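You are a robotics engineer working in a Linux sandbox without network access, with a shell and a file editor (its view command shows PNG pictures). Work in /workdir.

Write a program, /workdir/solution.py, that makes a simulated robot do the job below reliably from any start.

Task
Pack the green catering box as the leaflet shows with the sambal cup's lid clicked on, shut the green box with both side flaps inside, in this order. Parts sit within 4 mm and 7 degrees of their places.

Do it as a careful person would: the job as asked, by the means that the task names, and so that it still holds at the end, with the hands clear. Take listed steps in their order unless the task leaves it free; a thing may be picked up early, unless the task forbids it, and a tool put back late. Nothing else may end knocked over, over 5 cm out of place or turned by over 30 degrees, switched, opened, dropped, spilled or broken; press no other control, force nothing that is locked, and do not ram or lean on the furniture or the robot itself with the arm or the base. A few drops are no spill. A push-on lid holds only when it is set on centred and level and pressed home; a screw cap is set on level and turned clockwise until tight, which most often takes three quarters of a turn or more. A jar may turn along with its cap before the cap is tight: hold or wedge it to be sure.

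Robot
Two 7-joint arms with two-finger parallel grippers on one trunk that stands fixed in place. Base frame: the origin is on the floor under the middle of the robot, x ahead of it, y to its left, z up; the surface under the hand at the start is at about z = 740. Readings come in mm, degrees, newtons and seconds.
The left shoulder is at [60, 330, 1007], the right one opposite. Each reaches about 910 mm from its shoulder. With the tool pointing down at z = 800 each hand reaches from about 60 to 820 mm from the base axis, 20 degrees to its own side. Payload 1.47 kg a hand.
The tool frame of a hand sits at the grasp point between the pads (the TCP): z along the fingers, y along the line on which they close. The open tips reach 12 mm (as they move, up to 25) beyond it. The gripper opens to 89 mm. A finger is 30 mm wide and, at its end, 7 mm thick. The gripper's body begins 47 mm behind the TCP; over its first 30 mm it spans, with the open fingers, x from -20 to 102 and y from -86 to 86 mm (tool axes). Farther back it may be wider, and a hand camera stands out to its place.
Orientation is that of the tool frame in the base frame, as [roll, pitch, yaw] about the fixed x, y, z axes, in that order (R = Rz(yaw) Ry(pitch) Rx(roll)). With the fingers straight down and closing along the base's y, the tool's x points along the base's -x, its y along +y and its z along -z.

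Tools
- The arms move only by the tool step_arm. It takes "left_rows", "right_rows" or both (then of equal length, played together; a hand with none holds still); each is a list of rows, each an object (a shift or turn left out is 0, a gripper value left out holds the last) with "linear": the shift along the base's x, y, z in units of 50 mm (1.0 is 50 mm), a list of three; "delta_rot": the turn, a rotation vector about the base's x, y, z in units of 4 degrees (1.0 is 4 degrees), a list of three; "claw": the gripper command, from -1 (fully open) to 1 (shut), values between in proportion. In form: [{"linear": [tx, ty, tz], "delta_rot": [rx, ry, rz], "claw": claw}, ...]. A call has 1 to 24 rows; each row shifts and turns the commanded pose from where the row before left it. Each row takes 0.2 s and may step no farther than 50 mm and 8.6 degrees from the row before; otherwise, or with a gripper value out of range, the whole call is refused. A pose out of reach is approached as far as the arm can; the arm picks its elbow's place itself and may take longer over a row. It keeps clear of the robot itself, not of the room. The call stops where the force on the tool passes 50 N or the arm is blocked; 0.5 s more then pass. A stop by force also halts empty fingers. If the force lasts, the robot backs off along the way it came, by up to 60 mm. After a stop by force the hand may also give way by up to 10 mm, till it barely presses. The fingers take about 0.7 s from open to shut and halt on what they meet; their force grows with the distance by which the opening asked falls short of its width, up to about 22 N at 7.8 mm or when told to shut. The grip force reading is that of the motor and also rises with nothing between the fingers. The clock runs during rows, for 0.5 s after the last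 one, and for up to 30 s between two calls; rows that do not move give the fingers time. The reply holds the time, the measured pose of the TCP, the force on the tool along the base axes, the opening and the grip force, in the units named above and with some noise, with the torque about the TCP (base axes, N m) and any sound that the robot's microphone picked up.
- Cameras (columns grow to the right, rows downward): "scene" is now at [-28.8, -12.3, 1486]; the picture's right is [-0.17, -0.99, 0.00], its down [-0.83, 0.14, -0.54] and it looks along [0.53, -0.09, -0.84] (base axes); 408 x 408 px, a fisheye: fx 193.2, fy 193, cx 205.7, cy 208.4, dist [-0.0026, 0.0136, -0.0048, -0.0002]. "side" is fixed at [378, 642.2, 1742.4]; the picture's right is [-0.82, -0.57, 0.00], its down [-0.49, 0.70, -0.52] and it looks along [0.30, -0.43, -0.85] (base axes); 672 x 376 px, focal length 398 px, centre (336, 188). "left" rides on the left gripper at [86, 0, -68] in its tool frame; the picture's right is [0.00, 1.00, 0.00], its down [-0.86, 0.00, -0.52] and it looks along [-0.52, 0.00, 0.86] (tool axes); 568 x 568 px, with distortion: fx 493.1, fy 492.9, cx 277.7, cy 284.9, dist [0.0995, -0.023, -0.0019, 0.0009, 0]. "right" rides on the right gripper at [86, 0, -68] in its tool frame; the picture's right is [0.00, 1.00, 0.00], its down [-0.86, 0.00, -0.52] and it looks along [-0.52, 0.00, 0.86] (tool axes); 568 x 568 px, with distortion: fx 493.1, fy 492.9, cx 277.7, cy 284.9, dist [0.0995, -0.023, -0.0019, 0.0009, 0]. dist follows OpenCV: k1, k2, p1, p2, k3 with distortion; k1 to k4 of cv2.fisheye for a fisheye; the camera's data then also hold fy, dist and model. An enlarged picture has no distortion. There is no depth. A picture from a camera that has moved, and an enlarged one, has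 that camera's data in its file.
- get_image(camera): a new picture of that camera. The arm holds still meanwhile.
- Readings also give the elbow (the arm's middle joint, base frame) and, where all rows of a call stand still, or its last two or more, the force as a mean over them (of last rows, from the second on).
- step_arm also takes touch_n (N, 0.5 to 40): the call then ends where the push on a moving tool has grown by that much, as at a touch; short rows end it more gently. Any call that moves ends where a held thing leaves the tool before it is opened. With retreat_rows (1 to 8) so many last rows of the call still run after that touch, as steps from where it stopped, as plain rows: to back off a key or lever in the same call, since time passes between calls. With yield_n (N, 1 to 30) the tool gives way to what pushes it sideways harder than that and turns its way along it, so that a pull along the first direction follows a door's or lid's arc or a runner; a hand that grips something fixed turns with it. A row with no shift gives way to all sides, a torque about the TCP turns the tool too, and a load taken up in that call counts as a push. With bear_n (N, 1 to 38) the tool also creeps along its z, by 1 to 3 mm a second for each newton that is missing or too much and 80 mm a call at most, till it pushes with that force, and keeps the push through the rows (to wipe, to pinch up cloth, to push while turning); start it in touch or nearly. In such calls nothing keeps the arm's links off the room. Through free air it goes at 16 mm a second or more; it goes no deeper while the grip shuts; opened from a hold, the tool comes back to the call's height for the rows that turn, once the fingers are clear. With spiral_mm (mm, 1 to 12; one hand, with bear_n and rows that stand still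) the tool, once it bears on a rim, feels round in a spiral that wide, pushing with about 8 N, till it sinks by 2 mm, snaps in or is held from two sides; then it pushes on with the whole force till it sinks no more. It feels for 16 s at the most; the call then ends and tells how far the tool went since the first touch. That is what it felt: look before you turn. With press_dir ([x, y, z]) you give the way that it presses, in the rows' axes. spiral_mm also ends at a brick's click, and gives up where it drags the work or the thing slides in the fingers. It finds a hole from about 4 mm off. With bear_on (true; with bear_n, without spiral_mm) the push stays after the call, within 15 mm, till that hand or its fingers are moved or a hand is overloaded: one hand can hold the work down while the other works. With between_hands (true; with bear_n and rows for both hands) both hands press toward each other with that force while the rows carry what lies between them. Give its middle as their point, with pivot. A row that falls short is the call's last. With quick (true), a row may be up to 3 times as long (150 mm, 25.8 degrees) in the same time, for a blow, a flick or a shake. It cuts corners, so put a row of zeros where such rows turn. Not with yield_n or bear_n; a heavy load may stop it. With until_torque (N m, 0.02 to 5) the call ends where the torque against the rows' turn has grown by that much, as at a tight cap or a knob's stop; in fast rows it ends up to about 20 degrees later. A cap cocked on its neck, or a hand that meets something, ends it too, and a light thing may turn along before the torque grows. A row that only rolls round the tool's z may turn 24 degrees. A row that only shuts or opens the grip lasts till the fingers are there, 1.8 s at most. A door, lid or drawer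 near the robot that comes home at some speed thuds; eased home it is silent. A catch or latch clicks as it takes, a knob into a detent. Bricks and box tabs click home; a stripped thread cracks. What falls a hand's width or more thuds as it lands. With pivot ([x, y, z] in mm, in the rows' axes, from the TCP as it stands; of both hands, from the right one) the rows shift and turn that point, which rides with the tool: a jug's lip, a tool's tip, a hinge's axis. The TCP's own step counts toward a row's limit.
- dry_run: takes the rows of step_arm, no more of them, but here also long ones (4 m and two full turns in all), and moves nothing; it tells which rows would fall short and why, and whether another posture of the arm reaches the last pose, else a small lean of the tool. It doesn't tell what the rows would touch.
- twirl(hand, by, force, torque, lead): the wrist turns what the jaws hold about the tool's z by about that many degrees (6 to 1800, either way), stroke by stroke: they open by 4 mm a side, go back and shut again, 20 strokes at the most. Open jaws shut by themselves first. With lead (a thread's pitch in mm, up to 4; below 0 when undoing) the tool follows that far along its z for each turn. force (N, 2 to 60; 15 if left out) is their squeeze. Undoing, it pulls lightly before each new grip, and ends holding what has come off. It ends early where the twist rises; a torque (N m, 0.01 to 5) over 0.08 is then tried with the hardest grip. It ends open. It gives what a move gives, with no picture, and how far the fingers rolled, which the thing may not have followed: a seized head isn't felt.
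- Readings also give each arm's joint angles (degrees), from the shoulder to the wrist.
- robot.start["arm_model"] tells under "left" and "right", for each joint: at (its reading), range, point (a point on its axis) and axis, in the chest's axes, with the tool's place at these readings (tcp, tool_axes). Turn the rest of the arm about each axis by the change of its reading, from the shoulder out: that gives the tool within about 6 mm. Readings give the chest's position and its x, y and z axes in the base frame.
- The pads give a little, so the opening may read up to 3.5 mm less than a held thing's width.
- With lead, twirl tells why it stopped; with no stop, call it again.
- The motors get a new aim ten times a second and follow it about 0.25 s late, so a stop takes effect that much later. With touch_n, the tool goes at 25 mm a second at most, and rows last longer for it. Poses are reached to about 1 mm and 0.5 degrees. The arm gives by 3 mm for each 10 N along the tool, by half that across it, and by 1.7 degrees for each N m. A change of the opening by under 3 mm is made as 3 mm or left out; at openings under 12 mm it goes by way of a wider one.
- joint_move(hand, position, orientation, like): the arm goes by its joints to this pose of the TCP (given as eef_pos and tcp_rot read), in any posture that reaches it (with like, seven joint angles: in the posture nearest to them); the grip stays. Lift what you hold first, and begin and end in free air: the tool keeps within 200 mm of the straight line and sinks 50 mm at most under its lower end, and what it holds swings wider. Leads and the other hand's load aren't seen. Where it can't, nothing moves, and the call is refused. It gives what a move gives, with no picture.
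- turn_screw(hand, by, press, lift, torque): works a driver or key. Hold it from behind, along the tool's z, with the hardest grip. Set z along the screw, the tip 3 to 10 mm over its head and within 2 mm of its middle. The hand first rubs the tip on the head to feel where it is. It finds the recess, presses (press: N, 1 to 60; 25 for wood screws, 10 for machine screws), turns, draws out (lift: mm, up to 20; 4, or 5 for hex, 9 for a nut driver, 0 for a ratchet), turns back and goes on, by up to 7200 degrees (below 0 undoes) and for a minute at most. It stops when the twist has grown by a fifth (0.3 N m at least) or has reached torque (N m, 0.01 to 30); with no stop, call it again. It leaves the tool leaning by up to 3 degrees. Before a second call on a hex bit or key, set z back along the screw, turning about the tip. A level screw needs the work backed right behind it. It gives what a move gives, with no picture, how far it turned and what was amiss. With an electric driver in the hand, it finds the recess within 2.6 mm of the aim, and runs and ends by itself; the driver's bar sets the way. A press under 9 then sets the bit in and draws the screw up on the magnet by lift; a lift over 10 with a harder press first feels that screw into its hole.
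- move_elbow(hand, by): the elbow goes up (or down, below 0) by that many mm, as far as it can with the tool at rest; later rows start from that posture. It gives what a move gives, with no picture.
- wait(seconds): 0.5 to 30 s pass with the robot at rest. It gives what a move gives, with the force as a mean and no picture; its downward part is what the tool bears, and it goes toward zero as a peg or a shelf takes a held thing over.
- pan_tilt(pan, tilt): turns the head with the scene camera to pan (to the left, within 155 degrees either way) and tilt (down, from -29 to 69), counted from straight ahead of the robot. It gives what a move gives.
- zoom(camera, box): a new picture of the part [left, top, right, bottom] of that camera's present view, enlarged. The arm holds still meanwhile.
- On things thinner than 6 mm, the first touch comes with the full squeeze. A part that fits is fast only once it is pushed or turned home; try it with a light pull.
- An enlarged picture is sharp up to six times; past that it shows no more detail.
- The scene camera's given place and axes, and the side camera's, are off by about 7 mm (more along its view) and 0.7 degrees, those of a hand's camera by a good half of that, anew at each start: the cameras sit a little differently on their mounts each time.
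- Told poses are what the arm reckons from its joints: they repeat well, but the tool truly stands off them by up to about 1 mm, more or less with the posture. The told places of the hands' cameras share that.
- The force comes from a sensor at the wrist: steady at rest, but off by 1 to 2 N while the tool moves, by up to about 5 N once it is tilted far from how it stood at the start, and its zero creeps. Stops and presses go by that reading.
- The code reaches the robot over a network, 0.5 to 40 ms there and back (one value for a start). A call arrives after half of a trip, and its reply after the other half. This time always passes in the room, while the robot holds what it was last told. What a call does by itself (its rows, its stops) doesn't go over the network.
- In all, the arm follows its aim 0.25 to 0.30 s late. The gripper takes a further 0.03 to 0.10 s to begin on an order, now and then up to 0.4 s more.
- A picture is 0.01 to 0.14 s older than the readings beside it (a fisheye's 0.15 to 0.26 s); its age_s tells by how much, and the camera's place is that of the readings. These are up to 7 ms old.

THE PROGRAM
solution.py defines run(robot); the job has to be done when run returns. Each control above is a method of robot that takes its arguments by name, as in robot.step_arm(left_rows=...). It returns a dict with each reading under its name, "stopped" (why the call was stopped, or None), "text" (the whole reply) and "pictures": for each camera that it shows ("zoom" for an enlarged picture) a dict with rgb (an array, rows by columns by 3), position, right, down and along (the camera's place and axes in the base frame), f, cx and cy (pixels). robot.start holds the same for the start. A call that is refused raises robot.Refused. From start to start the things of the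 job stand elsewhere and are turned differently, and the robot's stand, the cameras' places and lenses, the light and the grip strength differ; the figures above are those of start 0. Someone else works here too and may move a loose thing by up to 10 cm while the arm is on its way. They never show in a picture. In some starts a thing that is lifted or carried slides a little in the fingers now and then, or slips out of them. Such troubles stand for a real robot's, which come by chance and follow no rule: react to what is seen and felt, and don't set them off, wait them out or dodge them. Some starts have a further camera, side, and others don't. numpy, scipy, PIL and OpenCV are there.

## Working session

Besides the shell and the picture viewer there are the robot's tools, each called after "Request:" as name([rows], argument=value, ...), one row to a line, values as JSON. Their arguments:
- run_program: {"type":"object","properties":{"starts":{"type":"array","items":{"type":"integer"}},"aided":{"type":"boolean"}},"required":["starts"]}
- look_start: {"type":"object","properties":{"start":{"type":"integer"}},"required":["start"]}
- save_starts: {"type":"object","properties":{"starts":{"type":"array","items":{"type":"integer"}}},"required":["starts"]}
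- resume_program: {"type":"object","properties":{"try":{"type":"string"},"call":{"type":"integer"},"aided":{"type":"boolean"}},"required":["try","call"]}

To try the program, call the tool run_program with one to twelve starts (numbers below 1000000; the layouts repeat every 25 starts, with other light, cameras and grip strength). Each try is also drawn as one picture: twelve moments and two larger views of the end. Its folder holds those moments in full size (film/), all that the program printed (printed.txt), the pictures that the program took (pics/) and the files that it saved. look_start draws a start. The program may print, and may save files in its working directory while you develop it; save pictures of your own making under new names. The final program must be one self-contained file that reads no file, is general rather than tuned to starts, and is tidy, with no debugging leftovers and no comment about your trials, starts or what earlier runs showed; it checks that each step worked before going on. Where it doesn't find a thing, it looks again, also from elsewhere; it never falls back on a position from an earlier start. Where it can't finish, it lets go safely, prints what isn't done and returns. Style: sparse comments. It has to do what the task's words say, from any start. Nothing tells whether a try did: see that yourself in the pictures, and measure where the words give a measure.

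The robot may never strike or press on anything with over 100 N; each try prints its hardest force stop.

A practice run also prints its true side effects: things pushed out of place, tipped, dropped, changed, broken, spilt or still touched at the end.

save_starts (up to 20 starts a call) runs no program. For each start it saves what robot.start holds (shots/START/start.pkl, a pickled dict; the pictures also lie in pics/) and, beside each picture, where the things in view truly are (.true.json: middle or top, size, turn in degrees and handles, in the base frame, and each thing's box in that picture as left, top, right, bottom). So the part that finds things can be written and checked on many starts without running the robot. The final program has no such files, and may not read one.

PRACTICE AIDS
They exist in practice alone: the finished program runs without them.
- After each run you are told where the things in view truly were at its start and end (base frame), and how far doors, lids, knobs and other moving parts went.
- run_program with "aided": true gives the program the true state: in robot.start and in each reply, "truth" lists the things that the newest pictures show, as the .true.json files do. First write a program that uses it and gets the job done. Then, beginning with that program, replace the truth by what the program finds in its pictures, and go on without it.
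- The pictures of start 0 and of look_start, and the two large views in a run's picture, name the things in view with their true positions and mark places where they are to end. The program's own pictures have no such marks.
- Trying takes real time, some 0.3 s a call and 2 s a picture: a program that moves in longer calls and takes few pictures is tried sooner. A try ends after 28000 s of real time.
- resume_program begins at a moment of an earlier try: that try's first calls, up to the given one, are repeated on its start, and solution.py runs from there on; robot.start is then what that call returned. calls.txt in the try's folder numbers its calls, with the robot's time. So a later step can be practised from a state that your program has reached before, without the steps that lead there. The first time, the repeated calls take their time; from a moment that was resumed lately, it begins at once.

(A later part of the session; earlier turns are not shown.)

```bash
cd /workdir; cat src/g_job.py
```

```text
# ---------------------------------------------------------------- the job

SEEN = 0.5
HOLLOW_SEEN = 0.14
TRIES = 8
PATIENCE = 4500
SLIPPED = 'left the tool'
NEAR_VIEWS = slice(2, 6)


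class Job:
    def __init__(self, robot):
        self.rig, self.scene = Rig(robot), Scene()
        self.arms, self.eyes = self.rig.arms, Eyes(self.rig, self.scene)
        self.overview, self.lost = [], []

    # ------------------------------------------------------------ getting about

    def obstacles(self, arm):
        return self.scene.obstacles() + carried(arm.other.pose, hand_blocks(OPEN) + arm.other.burden)

    def follow(self, paths, **options):
        """Plays the arms' paths. Where a load is said to have slipped but is still there, it goes on."""
        while True:
            stopped = self.rig.play({arm: np.array([arm.pose, *poses]) for arm, poses in paths.items()}, **options)
            if not stopped or SLIPPED not in stopped:
                return stopped
            for arm in paths:
                self.check_load(arm)
            row = np.argmin(sum(np.array([apart(pose, arm.pose) + 4 * norm(turn_between(pose, arm.pose)) for pose in poses])
                                for arm, poses in paths.items()))
            paths = {arm: poses[row:] for arm, poses in paths.items()}

    def step(self, arm, *stops, step=40.0, **options):
        self.unhindered(self.follow({arm: arm.path([arm.pose, *stops], step)[1:]}, **options))

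    def unhindered(self, stopped):
        if stopped:
            raise Trouble(stopped)

    def settle(self, arm, goal):
        for _ in range(3):
            if apart(arm.pose, goal) > 0.45:
                self.step(arm, goal)

    def swing(self, arm, goal):
        self.unhindered(arm.swing(goal, arm.solve(goal)[0][0]))

    def straighten(self, arm):
        """Turns the elbow back upright, in steps so small that the tool stays where it is."""
        pose, joints = arm.pose, arm.read('joint angles')[None]
        for swivel in np.linspace(joints[0, 2], 0, int(abs(joints[0, 2]) + 17) // 13)[1:]:
            joints[0, 2] = swivel
            joints = arm.converge(joints, pose[None], 10)[0]
            if arm.swing(pose, joints[0]):
                self.check_load(arm)

    def lead(self, arm, *stops):
        """Goes through the stops in straight lines, with the elbow kept up."""
        poses = arm.path([arm.pose, *stops], 28 if arm.load else 40)[1:]
        while len(poses):
            self.straighten(arm)
            rows = arm.steady_rows(poses)
            self.unhindered(self.follow({arm: poses[:rows]}))
            poses = poses[rows:]
        self.straighten(arm)

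    def travel(self, arm, *goals, alone=True):
        """Goes to the first of the goals that can be reached: with a load low and level, without one by the joints."""
        if alone:
            self.park(arm.other)
        obstacles, body = self.obstacles(arm), hand_blocks(arm.width) + arm.burden
        for (margin, spare), goal in itertools.product(((10, 0), (4, -4)), np.array(goals)[arm.solve(goals)[1]][:4]):
            if not arm.load and can_swing(arm, goal, obstacles):
                return self.swing(arm, goal)
            stops = route(arm, arm.pose, goal, body, obstacles, self.scene.at.get('box', shift(450)) if arm.load else None, margin, spare)
            if stops and arm.load:
                return self.lead(arm, *stops)
            while stops:
                k = next((k for k in reversed(range(len(stops))) if can_swing(arm, stops[k], obstacles)), None)
                self.lead(arm, stops[0]) if k is None else self.swing(arm, stops[k])
                stops = stops[(k or 0) + 1:]
            if stops is not None:
                return None
        if arm.load or not alone or apart(arm.pose, arm.rest) < 20:
            if arm.pose[2, 3] > TABLE + 330 or not arm.solve(raised(arm.pose, 40), -25)[1][0]:
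                raise Trouble(f'the {arm.name} hand has no free way')
            self.step(arm, raised(arm.pose, 40), step=20, touch_n=5)
            return self.travel(arm, *goals, alone=alone)
        self.park(arm)
        return self.travel(arm, *goals)

    def park(self, arm):
        if apart(arm.pose, arm.rest) > 20:
            self.travel(arm, arm.rest, alone=False)

    def back_off(self, arm):
        height = TABLE + HOVER + 45 - arm.pose[2, 3]
        if height > 5:
            self.step(arm, raised(arm.pose, height), step=20)

    def creep(self, arm, depth, idle, done, steps=25):
        """Goes down by depth a step, or up, without dragging sideways, until done(force) holds."""
        start = arm.pose
        for _ in range(steps):
            force = arm.force - idle
            if done(force[2]):
                return True
            self.step(arm, shift(*0.1 * force[:2], arm.pose[2, 3] - start[2, 3] - depth) @ start)
        return False

    # ------------------------------------------------------------ looking

    def middle(self, name):
        return middle(name, self.scene.at[name])

    def look(self, arm, point, distance=300, slant=0, turn=0, screens=()):
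        """A picture of a point from about that side, past the screens if that can be done."""
        tries = itertools.product((0, 50, 110), (0, 8, -8, 16, -16, 26, -26, -45), (0, 25, -25, 50, -50, 80, -80))
        poses = np.array([viewpoint(point, distance + d, arm.azimuth(point) + turn + t, slant + s)
                          for d, s, t in sorted(tries, key=lambda k: k[0] / 4 + 2 * abs(k[1]) + abs(k[2]) / 3)])
        obstacles = self.scene.obstacles()
        poses = [pose for pose in poses[arm.solve(poses, SPARE, obstacles)[1]] if clearance(carried(pose, hand_blocks(OPEN)), obstacles, 40) > 30]
        if not poses:
            raise OutOfSight(f'the {arm.name} camera cannot get there')
        self.travel(arm, *sorted(poses, key=lambda pose: hidden(screens, np.array([point]), (pose @ MOUNT)[:3, 3])[0]))
        if arm.width < OPEN - 5:
            arm.grip(OPEN)
        return self.eyes.snap(arm)

    def survey(self):
        """Looks over the table, the far side first: that draws the elbows in, away from the wall."""
        left, right = self.arms
        views = self.overview = []
        stations = [(arm, viewpoint([x, arm.side * y, TABLE], 500, 0, slant))
                    for x, y, slant in ((690, 280, 3), (590, 280, 12), (420, 250, 0)) for arm in self.arms]
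        for arm, pose in stations + [(left, viewpoint([450, 0, TABLE], 500, -30)), (right, viewpoint([720, 0, TABLE], 480, 25, 5))]:
            if len(views) >= len(stations):
                self.swing(arm.other, arm.other.rest)
            self.swing(arm, pose)
            views.append(self.eyes.snap(arm))
        self.eyes.balance(views)
        self.eyes.calibrate(views[NEAR_VIEWS], {})
        for _ in range(2):
            for name in THINGS:
                if name not in self.scene.at:
                    self.accept(name, self.eyes.search(name, views)[0], 0.6)
            self.eyes.calibrate(views[NEAR_VIEWS], {name: views for name in self.scene.at if name != 'rice'})
        for name in THINGS:
            if name not in self.scene.at:
                self.hunt(name, np.array([560, 0, TABLE]))
        self.scene.dishes = [block((-72, 72), (-72, 72), (-4, 8), self.scene.at[name]) for name in FOODS]
        self.rig.wall = min(NEAREST_WALL, *(pose[1, 3] - 110 for pose in self.scene.at.values()))

    def free_arm(self, point):
        """The empty hand that is best placed to look at a point."""
        return min(self.arms, key=lambda arm: 1e4 * bool(arm.load) - arm.side * point[1] + 0.15 * norm(arm.pose[:3, 3] - point))

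    def hunt(self, name, around):
        """Looks for a thing from ever more places, beginning at around."""
        spots = [np.array([x, y, TABLE]) for x in (400, 570, 740) for y in range(-450, 451, 180)]
        spots.sort(key=lambda spot: norm(spot - around))
        views, allowed, best = [], np.ones(GRID.shape[:2], bool), NO_FIT
        screens = carried(self.scene.at['box'], self.scene.shape('box')) if name != 'box' and 'box' in self.scene.at else []
        for spot, slant in [(around, 25), (around, 0)] + list(zip(spots, itertools.cycle((0, 25)))):
            with contextlib.suppress(Trouble):
                views.append(self.look(self.free_arm(spot), [*spot[:2], TABLE + 15], 420, slant, 0, screens))
            if len(views) < 2:
                continue
            fit = self.eyes.search(name, views, [np.eye(4)] + LYING.get(name, []) * (name == 'cup'), allowed=allowed)[0]
            if name == 'box':
                guesses = [pose for pose in (fit.pose, self.scene.at.get(name)) if pose is not None]
                fit = max([fit] + [self.eyes.fit_box(views, pose) for pose in guesses], key=lambda fit: fit.agreement * min(fit.shown, 0.6))
            elif fit.agreement > 0.2:
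                allowed &= norm(GRID - middle(name, fit.pose)[:2]) > 25
                fit = self.examine(name, middle(name, fit.pose), screens)
            best = max(best, fit, key=lambda fit: fit.agreement)
            if self.accept(name, best, 0.65 - 0.01 * len(views), hinges=name == 'box'):
                return
        raise Trouble(f'the {name} was not found')

    def examine(self, name, point, screens):
        """Looks closely, from several sides, at what may be the thing."""
        arm, views = self.free_arm(point), []
        for slant, turn in ((35, -80), (38, 0), (35, 80), (0, 0)):
            with contextlib.suppress(Trouble):
                views.append(self.look(arm, point, 240 + SIZE[name][0] / 2, slant, turn, screens))
        fit = self.eyes.locate(name, views, point)
        if name == 'cap' and fit.agreement > SEEN and max(self.eyes.hollow_up(views, fit.pose), default=0) > HOLLOW_SEEN:
            return fit._replace(pose=fit.pose @ shift(z=10) @ ry(180))
        return fit

    def accept(self, name, fit, enough=SEEN, hinges=False):
        if fit.agreement > enough:
            self.scene.move(name, fit.pose)
            self.scene.hinges = fit.hinges if hinges else self.scene.hinges
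            self.lost = [other for other in self.lost if other != name]
        return fit.agreement > enough

    def update(self, name, views, spread=UPRIGHT, enough=SEEN):
        """Corrects the belief about a thing; False if the views do not show it there."""
        return self.accept(name, self.eyes.fit(name, views, self.scene.at[name], spread), enough)

    def miss(self, name, complaint='is not where it was'):
        self.lost.append(name)
        return Trouble(f'the {name} {complaint}')

    def register(self, view):
        """Brings the box and all that is in it into line with a near view."""
        return self.accept('box', self.eyes.fit('box', [view], self.scene.at['box'], NEARBY, riders=self.scene.contents()), 0.35)

    def look_into_box(self):
        point = self.middle('box') - (20, 0, 0)
        arm = min(self.arms, key=lambda arm: 1e4 * bool(arm.load) + norm(arm.pose[:3, 3] - point))
        return [self.look(arm, point, 280, slant, turn * arm.side) for slant, turn in ((20, -25), (0, 30))]

    def inspect(self):
        """Takes stock of the box and of what is in it."""
        views, at = self.look_into_box(), self.scene.at
        if not self.update('box', views):
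            raise self.miss('box')
        for view in views:
            view.tool = at['box'] @ inv(self.eyes.fit('box', [view], at['box'], NEARBY).pose) @ view.tool
        contents = self.scene.contents()
        for name in contents:
            if name == 'liner' and len(contents) > 1:
                self.update(name, views, NEARBY, 0.3)
            elif not (name == 'cup' and self.scene.capped or self.update(name, views)):
                self.lost.append(name)

    def look_round_box(self):
        """Finds how the box stands and how far its lid and flaps are turned."""
        first = self.free_arm(self.middle('box'))
        views = [self.look(arm, self.middle('box'), 380, 0, turn) for arm in (first, first.other) for turn in (-70, 0, 70)]
        if not self.accept('box', self.eyes.fit_box(views, self.scene.at['box']), hinges=True):
            raise self.miss('box')
        return views

    # ------------------------------------------------------------ handling

    def check_load(self, arm, view=None):
        """Makes sure that what a hand should hold is still in it."""
        if not arm.load:
            return
        name, pose = arm.load.name, arm.pose @ arm.load.pose
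        if name in FOODS:
            view = view or self.eyes.snap(arm)
            held = self.eyes.fit(name, [view], view.tool @ arm.load.pose, BETWEEN_PADS, axes=view.tool).agreement > 0.25
        else:
            held = arm.width > (arm.load.way.grip.width + 2 * arm.load.way.grip.squeeze) / 3
        if not held:
            arm.load = None
            self.scene.fallen.add(name)
            self.scene.move(name, raised(level(pose), TABLE - pose[2, 3]))
            if self.scene.inside(name) and apart(self.scene.at[name], self.scene.target(name)) < 35:
                self.scene.move(name, self.scene.target(name))
            raise self.miss(name, 'slipped out of the fingers')

    def close_on(self, arm, name, grip):
        """Shuts the fingers on a thing, on food no harder than it needs; False if it is not between them."""
        arm.grip(grip.squeeze)
        if name not in FOODS:
            return (grip.width + 2 * grip.squeeze) / 3 < arm.width < grip.width + 3
        for _ in range(5):  # the fingers may overshoot by 3 mm, which breaks tofu that is already squeezed
            force = arm.read('finger_force')
            self.rig.call('wait', seconds=0.5)
            if (force + arm.read('finger_force')) / 2 > (0.8 if name == 'tofu' else 2):
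                return abs(arm.width - grip.width) < 5
            if arm.width < grip.width - 3:
                break
            arm.grip(arm.width - 2)
        return False

    def take(self, name, way):
        """Grips a thing where it lies."""
        arm, hold, at = way.arm, way.turn @ way.grasp, self.scene.at
        inside, before = self.scene.inside(name), at[name]

        def see(views):
            if inside:
                self.register(views[0])
            if not self.update(name, views, enough=0.35 if name in self.scene.fallen else SEEN) or apart(before, at[name]) > 10:
                raise self.miss(name)

        views = []
        with contextlib.suppress(OutOfSight):
            if not inside:
                slant = 25 if tilt_of(at[name] @ hold) < 165 else 0
                views.append(self.look(arm, self.middle(name), 400 if name == 'box' else 300, slant, 0, self.scene.blocks(name)))
                see(views)
        arm.grip(way.grip.approach)
        self.scene.failed.append(at[name] @ hold)
        self.travel(arm, hover(at[name], hold, way.out))
        see([self.eyes.snap(arm)] + (views if name == 'box' or tilt_of(at[name] @ hold) < 140 else []))
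        goal = at[name] @ hold
< truncated lines 298-381 >
...n np.vstack([(0, 0, 0), ring(1.7, 0, 7)[[0, 3, 4, 1, 6, 2, 5]], ring(3.3, 0, 11)]):
            over = shift(*rz(yaw_of(goal))[:2, :2] @ (x, y), rim + 3 - goal[2, 3]) @ goal
            self.step(arm, raised(arm.pose, 4.5))  # quite clear of the rim, or the cup is dragged along
            self.settle(arm, over)
            self.step(arm, raised(over, -5.5))
            if arm.pose[2, 3] < rim - 1.5 and arm.force[2] - idle[2] < 2:
                break
        else:
            raise Trouble('the cap does not go over the rim')
        self.press_home(arm, idle, 19)

    def press_home(self, arm, idle, most):
        self.rig.heard = ''
        self.creep(arm, 1.5, idle, lambda force: force > most or 'snap' in self.rig.heard)
        self.creep(arm, -2, idle, lambda force: force < 2.5)
        self.scene.clicked = 'snap' in self.rig.heard

    def plan(self, name, goal):
        if name in ('box', 'liner') or self.scene.stands(name):
            return best_transfer(self.arms, self.scene, name, goal) or best_transfer(self.arms, self.scene, name, goal, 3)
        return None

    def move(self, name, way, spot):
        self.take(name, way)
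        self.bring(way.arm, spot)
        self.put(way.arm, spot)

    def carry(self, name, spot=None):
        """Takes a thing to its place, or else to a spot on the table; if need be, by way of other spots."""
        goal = self.scene.target(name) if spot is None else spot
        for _ in range(5):
            way = self.plan(name, goal)
            if way:
                return self.move(name, way, spot)
            if not self.set_aside(name, goal) and not self.rescue(name):
                break
        raise self.miss(name, 'is out of reach')

    def set_aside(self, name, goal=None, reserved=()):
        """Puts a thing on a free spot, from where it can go to its goal; False if there is none."""
        found = []
        if name in ('box', 'liner') or self.scene.stands(name) and can_pick(self.arms, self.scene, name):
            for spot in side_spots(self.scene, name, reserved)[:150]:
                way = best_transfer(self.arms, self.scene, name, spot)
                onward = way and (goal is None or best_transfer(self.arms, self.scene.after(name, spot), name, goal))
                if onward:
                    found.append((way.cost + (goal is not None and onward.cost) + 2 * len(found), len(found), way, spot))
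                    if min(found)[0] < 15 + 6 * len(found):
                        break
        if found:
            self.move(name, *min(found)[2:])
        return bool(found)

    def rescue(self, name):
        """Gets a thing that lies on its side, or in a tight place, upright onto the free table; False if it cannot."""
        plan = name in STEADY and rescue_plan(self.arms, self.scene, name)
        if plan:
            self.move(name, *plan)
            self.hunt(name, self.middle(name))
        return bool(plan)

    def nudge(self, name):
        """Takes a thing that is nearly in its place, and shifts it there."""
        ways = transfers(self.arms, self.scene, name, self.scene.target(name), 1)
        if ways:
            self.take(name, ways[0])
            self.settle(ways[0].arm, raised(self.aim(ways[0].arm, None), 1.5))
            self.put(ways[0].arm)
        return bool(ways)

    def rest_fingers(self, name):
        """Brings the shut fingers down to just above a thing in the box. Returns the arm, if one can."""
        way = finger_rest(self.arms, self.scene, name)
        if not way:
            return None
        arm, pose = way
        arm.grip(0)
        self.travel(arm, raised(pose, TABLE + HOVER + 10 - pose[2, 3] + tip(0)))
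        if not self.follow({arm: arm.path([arm.pose, raised(pose, 5)], 10)[1:]}, touch_n=2):
            self.settle(arm, raised(pose, 5))
        return arm

    def lift_fingers(self, arm):
        self.step(arm, raised(arm.pose, 6), raised(arm.pose, 60), step=20)

    def slide(self, name):
        """Rests the shut fingers lightly on a thing in the box, and draws it to its place."""
        arm = self.rest_fingers(name)
        if arm:
            if self.creep(arm, 0.9, arm.force, lambda force: force > (1.2 if name == 'tofu' else 2), 14):
                (offset, turn), centre = self.scene.remedy(name), shift(*self.middle(name))
                self.unhindered(self.follow({arm: [shift(*k * offset) @ centre @ rz(k * turn) @ inv(centre) @ arm.pose
                                                   for k in np.linspace(0, 1, 6)[1:]]}))
            self.lift_fingers(arm)
        return bool(arm)

    def press_cap(self):
        """Presses on the middle of a cap that lies on the cup but has not clicked."""
        arm = self.rest_fingers('cap')
        if arm:
            self.press_home(arm, arm.force, 30)
            self.lift_fingers(arm)

    def insist(self, action):
        """Repeats an action until it works, taking stock anew after each mishap."""
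        for attempt in range(TRIES):
            try:
                if attempt:
                    self.recover()
                return action()
            except Trouble as trouble:
                if attempt == TRIES - 1 or self.rig.state['time'] > PATIENCE:
                    raise
                print(f'Trying again: {trouble}')

    def unload(self, arm):
        """Puts a load back where it came from, or else sets it down on whatever lies below."""
        with contextlib.suppress(Trouble):
            if arm.load and arm.load.way.out is UP:
                self.bring(arm, arm.load.origin)
                self.put(arm, arm.load.origin)
        if arm.load:
            name, pose, grip = arm.load.name, arm.pose @ arm.load.pose, arm.load.way.grip
            self.follow({arm: arm.path([arm.pose, raised(arm.pose, TABLE - pose[2, 3])], 15)[1:]}, touch_n=3)
            self.scene.move(name, arm.pose @ arm.load.pose)
            self.lost.append(name)
            arm.grip(grip.approach)
            arm.load = None
            self.back_off(arm)

    def recover(self):
        for arm in self.arms:
            self.back_off(arm)
        for arm in self.arms:
            self.unload(arm)
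        for name in sorted(set(self.lost), key=lambda name: (name != 'box', self.lost.index(name))):
            self.hunt(name, self.middle(name))
        if self.scene.contents() and self.scene.hinges[0] > 85 and max(self.scene.hinges[1:]) < 20:
            self.inspect()
        if self.lost:
            raise Trouble(f'the {self.lost[0]} is not where it was')

    # ------------------------------------------------------------ the steps

    def set_box(self):
        """Stands the box where both hands can shut it."""
        choices = []
        for spot, in_way in itertools.islice(box_spots(self.arms, self.scene), 5):
            if spot is self.scene.at['box'] or transfers(self.arms, self.scene, 'box', spot, enough=1) or in_way:
                hard = 0 if in_way else hard_things(self.arms, self.scene, spot)
                choices.append((hard + 1.5 * len(in_way), len(choices), spot, in_way))
                if not hard:
                    break
        if not choices:
            raise Trouble('there is no room for the box')
        spot, in_way = min(choices)[2:]
        stays = spot is self.scene.at['box']
        for name in in_way:
            if not self.set_aside(name, reserved=box_room(spot, self.scene.hinges[0])):
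                self.rescue(name)
                raise Trouble(f'the {name} is in the way of the box')
        if not stays:
            self.carry('box', spot)

    def measure_box(self):
        """Looks at the box from all round with both hands, which also tells better how their cameras sit."""
        lid, views = self.scene.hinges[0], self.look_round_box()
        if self.scene.hinges[0] > lid + 6:
            self.set_box()
            views = self.look_round_box()
        still = [name for name in ('liner', 'cap', 'cup', 'tofu', 'drumstick')
                 if self.eyes.fit(name, self.overview, self.scene.at[name], NEARBY).agreement > SEEN]
        self.eyes.calibrate(views + self.overview[NEAR_VIEWS], {'box': views, **{name: self.overview for name in still}})

    def correct(self, name):
        """Sets right a thing that sits off its place in the box; False if there is nothing to be done."""
        shifted, turned = self.scene.error(name)
        if name == 'liner':
            return self.scene.contents() == [name] and (shifted > 1.6 or turned > 1.2) and self.nudge(name)
        if name in FOODS and turned > 4.5 and self.nudge(name):
            return True
        offset, turn = self.scene.remedy(name)
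        return name != 'cup' and (norm(offset) > 1.7 or abs(turn) > 3.5) and self.slide(name)

    def pack(self, name):
        """Puts a thing in its place, and sees that all in the box sits well."""
        due = ORDER[:ORDER.index(name) + 1]
        for thing in due:
            if not self.scene.packed(thing):
                self.carry(thing)
                self.inspect()
                if thing == 'cap' and self.scene.capped and not self.scene.clicked:
                    self.press_cap()
                    self.inspect()
        for attempt in range(4):
            for thing in due:
                if thing in self.lost or not self.scene.packed(thing):
                    raise Trouble(f'the {thing} is not in its place')
            if attempt == 3 or not [thing for thing in due if self.correct(thing)]:
                break
            self.inspect()

    def fold_flap(self, arm):
        """Straddles a flap with the fingers and turns it in."""
        scene, hinge = self.scene, 1 + (arm.side < 0)
        box, lid, fold = scene.at['box'], scene.hinges[0], scene.hinges[hinge]
        arm.grip(34)
        self.travel(arm, *(box @ fork(-arm.side, lid, fold, 34, back, out=out) for back, out in ((70, 0), (35, 45))), alone=False)
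        fit = self.eyes.fit('box', [self.eyes.snap(arm)], box, NEARBY)
        if fit.agreement < 0.3:
            raise self.miss('box')
        self.step(arm, box @ fork(-arm.side, lid, fold, 34), step=20, touch_n=4)
        arm.grip(3.5)
        self.unhindered(self.follow({arm: [box @ fork(-arm.side, lid, f) for f in np.linspace(fold, FOLDED, 15)]}))
        scene.hinges[hinge] = FOLDED

    def tuck_in(self):
        """Folds both flaps and lowers the lid until they are inside the box."""
        (left, right), box, lid = self.arms, self.scene.at['box'], self.scene.hinges[0]
        for arm in self.arms:
            self.park(arm)
        try:
            self.fold_flap(left)
            left.grip(12)
            self.step(left, box @ fork(-1, lid, FOLDED, 12, aside=4.25))
            self.fold_flap(right)
            idle = right.force
            right.grip(0)
            if right.read('finger_force') < 10:
                right.grip(12)
                right.grip(0)
            if right.width < 0.15 or not self.creep(right, 1, idle, lambda force: force > 5, 8):
                raise Trouble('the flap is not between the fingers')
            angle, lower = lid, 0.0
            for angles in np.linspace(lid, HALF_SHUT, 21)[1:].reshape(5, 4):  # the pinching hand keeps the box down on the table
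                sunk = (box @ fork(1, angle, FOLDED))[2, 3] - right.pose[2, 3] + lower
                self.unhindered(self.follow({left: [box @ fork(-1, a, FOLDED, 12, aside=4.25) for a in angles],
                                             right: [raised(box, -sunk) @ fork(1, a, FOLDED) for a in angles]}))
                self.scene.hinges[0] = angle = angles[-1]
                lower = np.clip((6 + idle[2] - right.force[2]) / 3, -1.5, 1.5)
        finally:
            self.unfork()

    def unfork(self):
        """Draws both hands off the flaps."""
        box, lid = self.scene.at['box'], self.scene.hinges[0]
        for arm in self.arms:
            if apart(arm.pose, arm.rest) > 20 and arm.width < 14:
                arm.grip(14)
        self.scene.hinges[1:] = np.minimum(self.scene.hinges[1:], 92 if lid < 65 else SPRUNG)
        for arm in self.arms:
            if apart(arm.pose, arm.rest) > 20:
                clear = arm.pose @ shift(z=-80)
                self.step(arm, clear, *[box @ lid_frame(a) @ inv(box @ lid_frame(lid)) @ clear
                                        for a in np.linspace(lid, max(lid, 85), 3)[1:]], step=20)
                self.park(arm)

    def meet_lid(self, start, end):
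        """Brings the shut fingers up to the lid; returns the arm and its way along the lid's arc."""
        arm, box, fingers = self.rig.right, self.scene.at['box'], pinch((0, 15.5 * np.sign(start - end), 0), 90, 0, 0)
        way = [box @ shift(*apply(lid_frame(a), (0, -125, 0))) @ fingers for a in np.linspace(start, end, 18)]
        arm.grip(0)
        self.travel(arm, way[0])
        return arm, way[1:]

    def bend_lid(self, angle):
        """Pushes the lid about upright; from behind a little too far, since it springs back."""
        lid = self.scene.hinges[0]
        arm, way = self.meet_lid(*((lid + 22, angle - 10) if lid > angle else (lid - 22, angle)))
        self.unhindered(self.follow({arm: way + way[:10:-1]}))
        self.scene.hinges[0] = angle
        self.step(arm, raised(arm.pose, 70))

    def press_lid(self):
        arm, way = self.meet_lid(70, 2)
        idle = arm.force
        self.unhindered(self.follow({arm: way}))
        self.creep(arm, 1.5, idle, lambda force: force > 3, 8)
        self.scene.hinges[:] = 0, 97, 97
        self.back_off(arm)

    def shut(self):
        scene = self.scene
        self.look_round_box()
        lid = scene.hinges[0]
        if 55 < lid < 85 and not scene.tucked or lid > LID_AT_REST and not can_fork(self.arms, scene.at['box'], lid):
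            self.bend_lid(100)
            self.look_round_box()
        if scene.hinges[0] >= 85:
            self.tuck_in()
            self.look_round_box()
        if not scene.tucked:
            raise Trouble('the flaps are not both inside')
        self.press_lid()
        self.look_round_box()
        if scene.hinges[0] > 4:
            raise Trouble('the lid stands open')

    def withdraw(self):
        """Lets go of whatever is held, and takes both hands clear."""
        for action, arm in itertools.product((self.back_off, self.unload, self.park), self.arms):
            with contextlib.suppress(Trouble):
                action(arm)


def run(robot):
    job = Job(robot)
    steps = {'find the things': job.survey, 'stand the box ready': job.set_box, 'measure the box': job.measure_box,
             **{f'pack the {name}': functools.partial(job.pack, name) for name in ORDER}, 'shut the box': job.shut}
    try:
        for title in list(steps):
            job.insist(steps[title])
            del steps[title]
        print('The box is packed and shut.')
    except Trouble as trouble:
        print(f'Giving up: {trouble}. Not done: {", ".join(steps)}.')
    job.withdraw()
```

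```bash
cd /workdir; sed -n 296,385p src/g_job.py
```

```text
        see([self.eyes.snap(arm)] + (views if name == 'box' or tilt_of(at[name] @ hold) < 140 else []))
        goal = at[name] @ hold
        self.step(arm, shift(*45 * way.out) @ goal)
        try:
            stopped = self.follow({arm: arm.path([arm.pose, goal], 10)[1:]}, touch_n=5)
            if apart(arm.pose, goal) > 7:
                raise Trouble(stopped or f'the fingers cannot get to the {name}')
            self.settle(arm, raised(goal, 2 if stopped else 0))
            fit = self.eyes.fit(name, [self.eyes.snap(arm)], at[name], NEARBY)
            if name not in ('box', 'liner') and fit.shown > 0.15 and fit.agreement < 0.25:
                raise self.miss(name)
            if not self.close_on(arm, name, way.grip):
                arm.grip(way.grip.approach)
                raise self.miss(name, 'is not between the fingers')
        except Trouble:
            self.lost.append(name)
            self.step(arm, hover(at[name], hold, way.out), step=20)
            raise
        self.scene.failed.pop()
        origin = at.pop(name) @ way.turn
        arm.load = Load(name, inv(arm.pose) @ origin, self.scene.shape(name), origin, way)

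    def box_stands(self, watcher):
        """Whether the resting hand sees the box where it is believed to be."""
        view = self.eyes.snap(watcher)
        fit = self.eyes.fit('box', [view], self.scene.at['box'])
        return fit.agreement > SEEN and apart(fit.pose, self.scene.at['box']) < 8

    def aim(self, arm, spot):
        """The tool's pose for letting go of the load: in its place, or else at a spot on the table."""
        name = arm.load.name
        return (self.scene.target(name) @ GRIP[name].drop if spot is None else raised(spot, 1)) @ inv(arm.load.pose)

    def sight(self, arm, spot, anew=True):
        """Looks at the load in the fingers, and past it at its place."""
        view, name, pose = self.eyes.snap(arm), arm.load.name, arm.load.pose
        self.check_load(arm, view)
        if name == 'cap' or name in FOODS:
            fit = self.eyes.fit(name, [view], view.tool @ pose, BETWEEN_PADS if name == 'cap' else ALONG_PADS, axes=view.tool)
            if fit.agreement > SEEN:
                arm.load = arm.load._replace(pose=inv(view.tool) @ fit.pose)
        if spot is None and anew and (name == 'liner' or not self.register(view)) and not self.box_stands(arm.other):
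            raise self.miss('box')
        return view

    def bring(self, arm, spot):
        """Lifts the load and carries it to just above its goal."""
        name, grasp = arm.load.name, inv(arm.load.pose)
        if arm.pose[2, 3] < hover(arm.load.origin, grasp)[2, 3]:
            self.step(arm, hover(arm.pose @ arm.load.pose, grasp, arm.load.way.out), step=20)
        self.check_load(arm)
        above = hover(self.aim(arm, spot) @ arm.load.pose, grasp)
        capping = name == 'cap' and spot is None and not self.scene.clicked
        aside = [shift(*(-d * unit(above[:3, 0] * (1, 1, 0)))) @ above for d in (40, 25)]
        self.travel(arm, *(aside if capping and tilt_of(above) < 165 else []), above)
        view = self.sight(arm, spot)
        if capping and not self.update('cup', [view], NEARBY, 0.4):
            raise self.miss('cup')
        low = raised(self.aim(arm, spot), 20)
        self.step(arm, hover(low @ arm.load.pose, inv(arm.load.pose)), low, step=20)
        if name != 'liner' and spot is None:
            self.sight(arm, spot, not capping)
        self.settle(arm, raised(self.aim(arm, spot), 20))

    def put(self, arm, spot=None):
        """Sets the load down in its place, or else at a spot on the table, and lets go."""
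        name, grip, goal = arm.load.name, arm.load.way.grip, self.aim(arm, spot)
        if name == 'cap' and spot is None and not self.scene.clicked:
            self.click(arm, goal)
        else:
            stopped = self.follow({arm: arm.path([arm.pose, goal], 10)[1:]}, touch_n=5)
            if apart(arm.pose, goal) > (8 if spot is None else 20):
                raise Trouble(stopped or f'the {name} cannot be brought down there')
        self.scene.move(name, self.scene.target(name) if spot is None else spot)
        arm.grip(grip.release if spot is None else max(grip.approach, min(grip.release + 10, OPEN)))
        arm.load = None
        self.step(arm, arm.pose @ shift(z=-12), raised(arm.pose @ shift(z=-12), HOVER - 12), step=20)

    def click(self, arm, goal):
        """Feels for the cup's rim with the cap, finds where the cap drops over it, and presses it home."""
        self.step(arm, raised(goal, 12) @ shift(5))
        idle = arm.force
        if not self.creep(arm, 1, idle, lambda force: force > 1.5, 12):
            raise Trouble('the cap does not meet the cup')
        rim = arm.pose[2, 3]
        for x, y, _ in np.vstack([(0, 0, 0), ring(1.7, 0, 7)[[0, 3, 4, 1, 6, 2, 5]], ring(3.3, 0, 11)]):
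            over = shift(*rz(yaw_of(goal))[:2, :2] @ (x, y), rim + 3 - goal[2, 3]) @ goal
            self.step(arm, raised(arm.pose, 4.5))  # quite clear of the rim, or the cup is dragged along
            self.settle(arm, over)
            self.step(arm, raised(over, -5.5))
```

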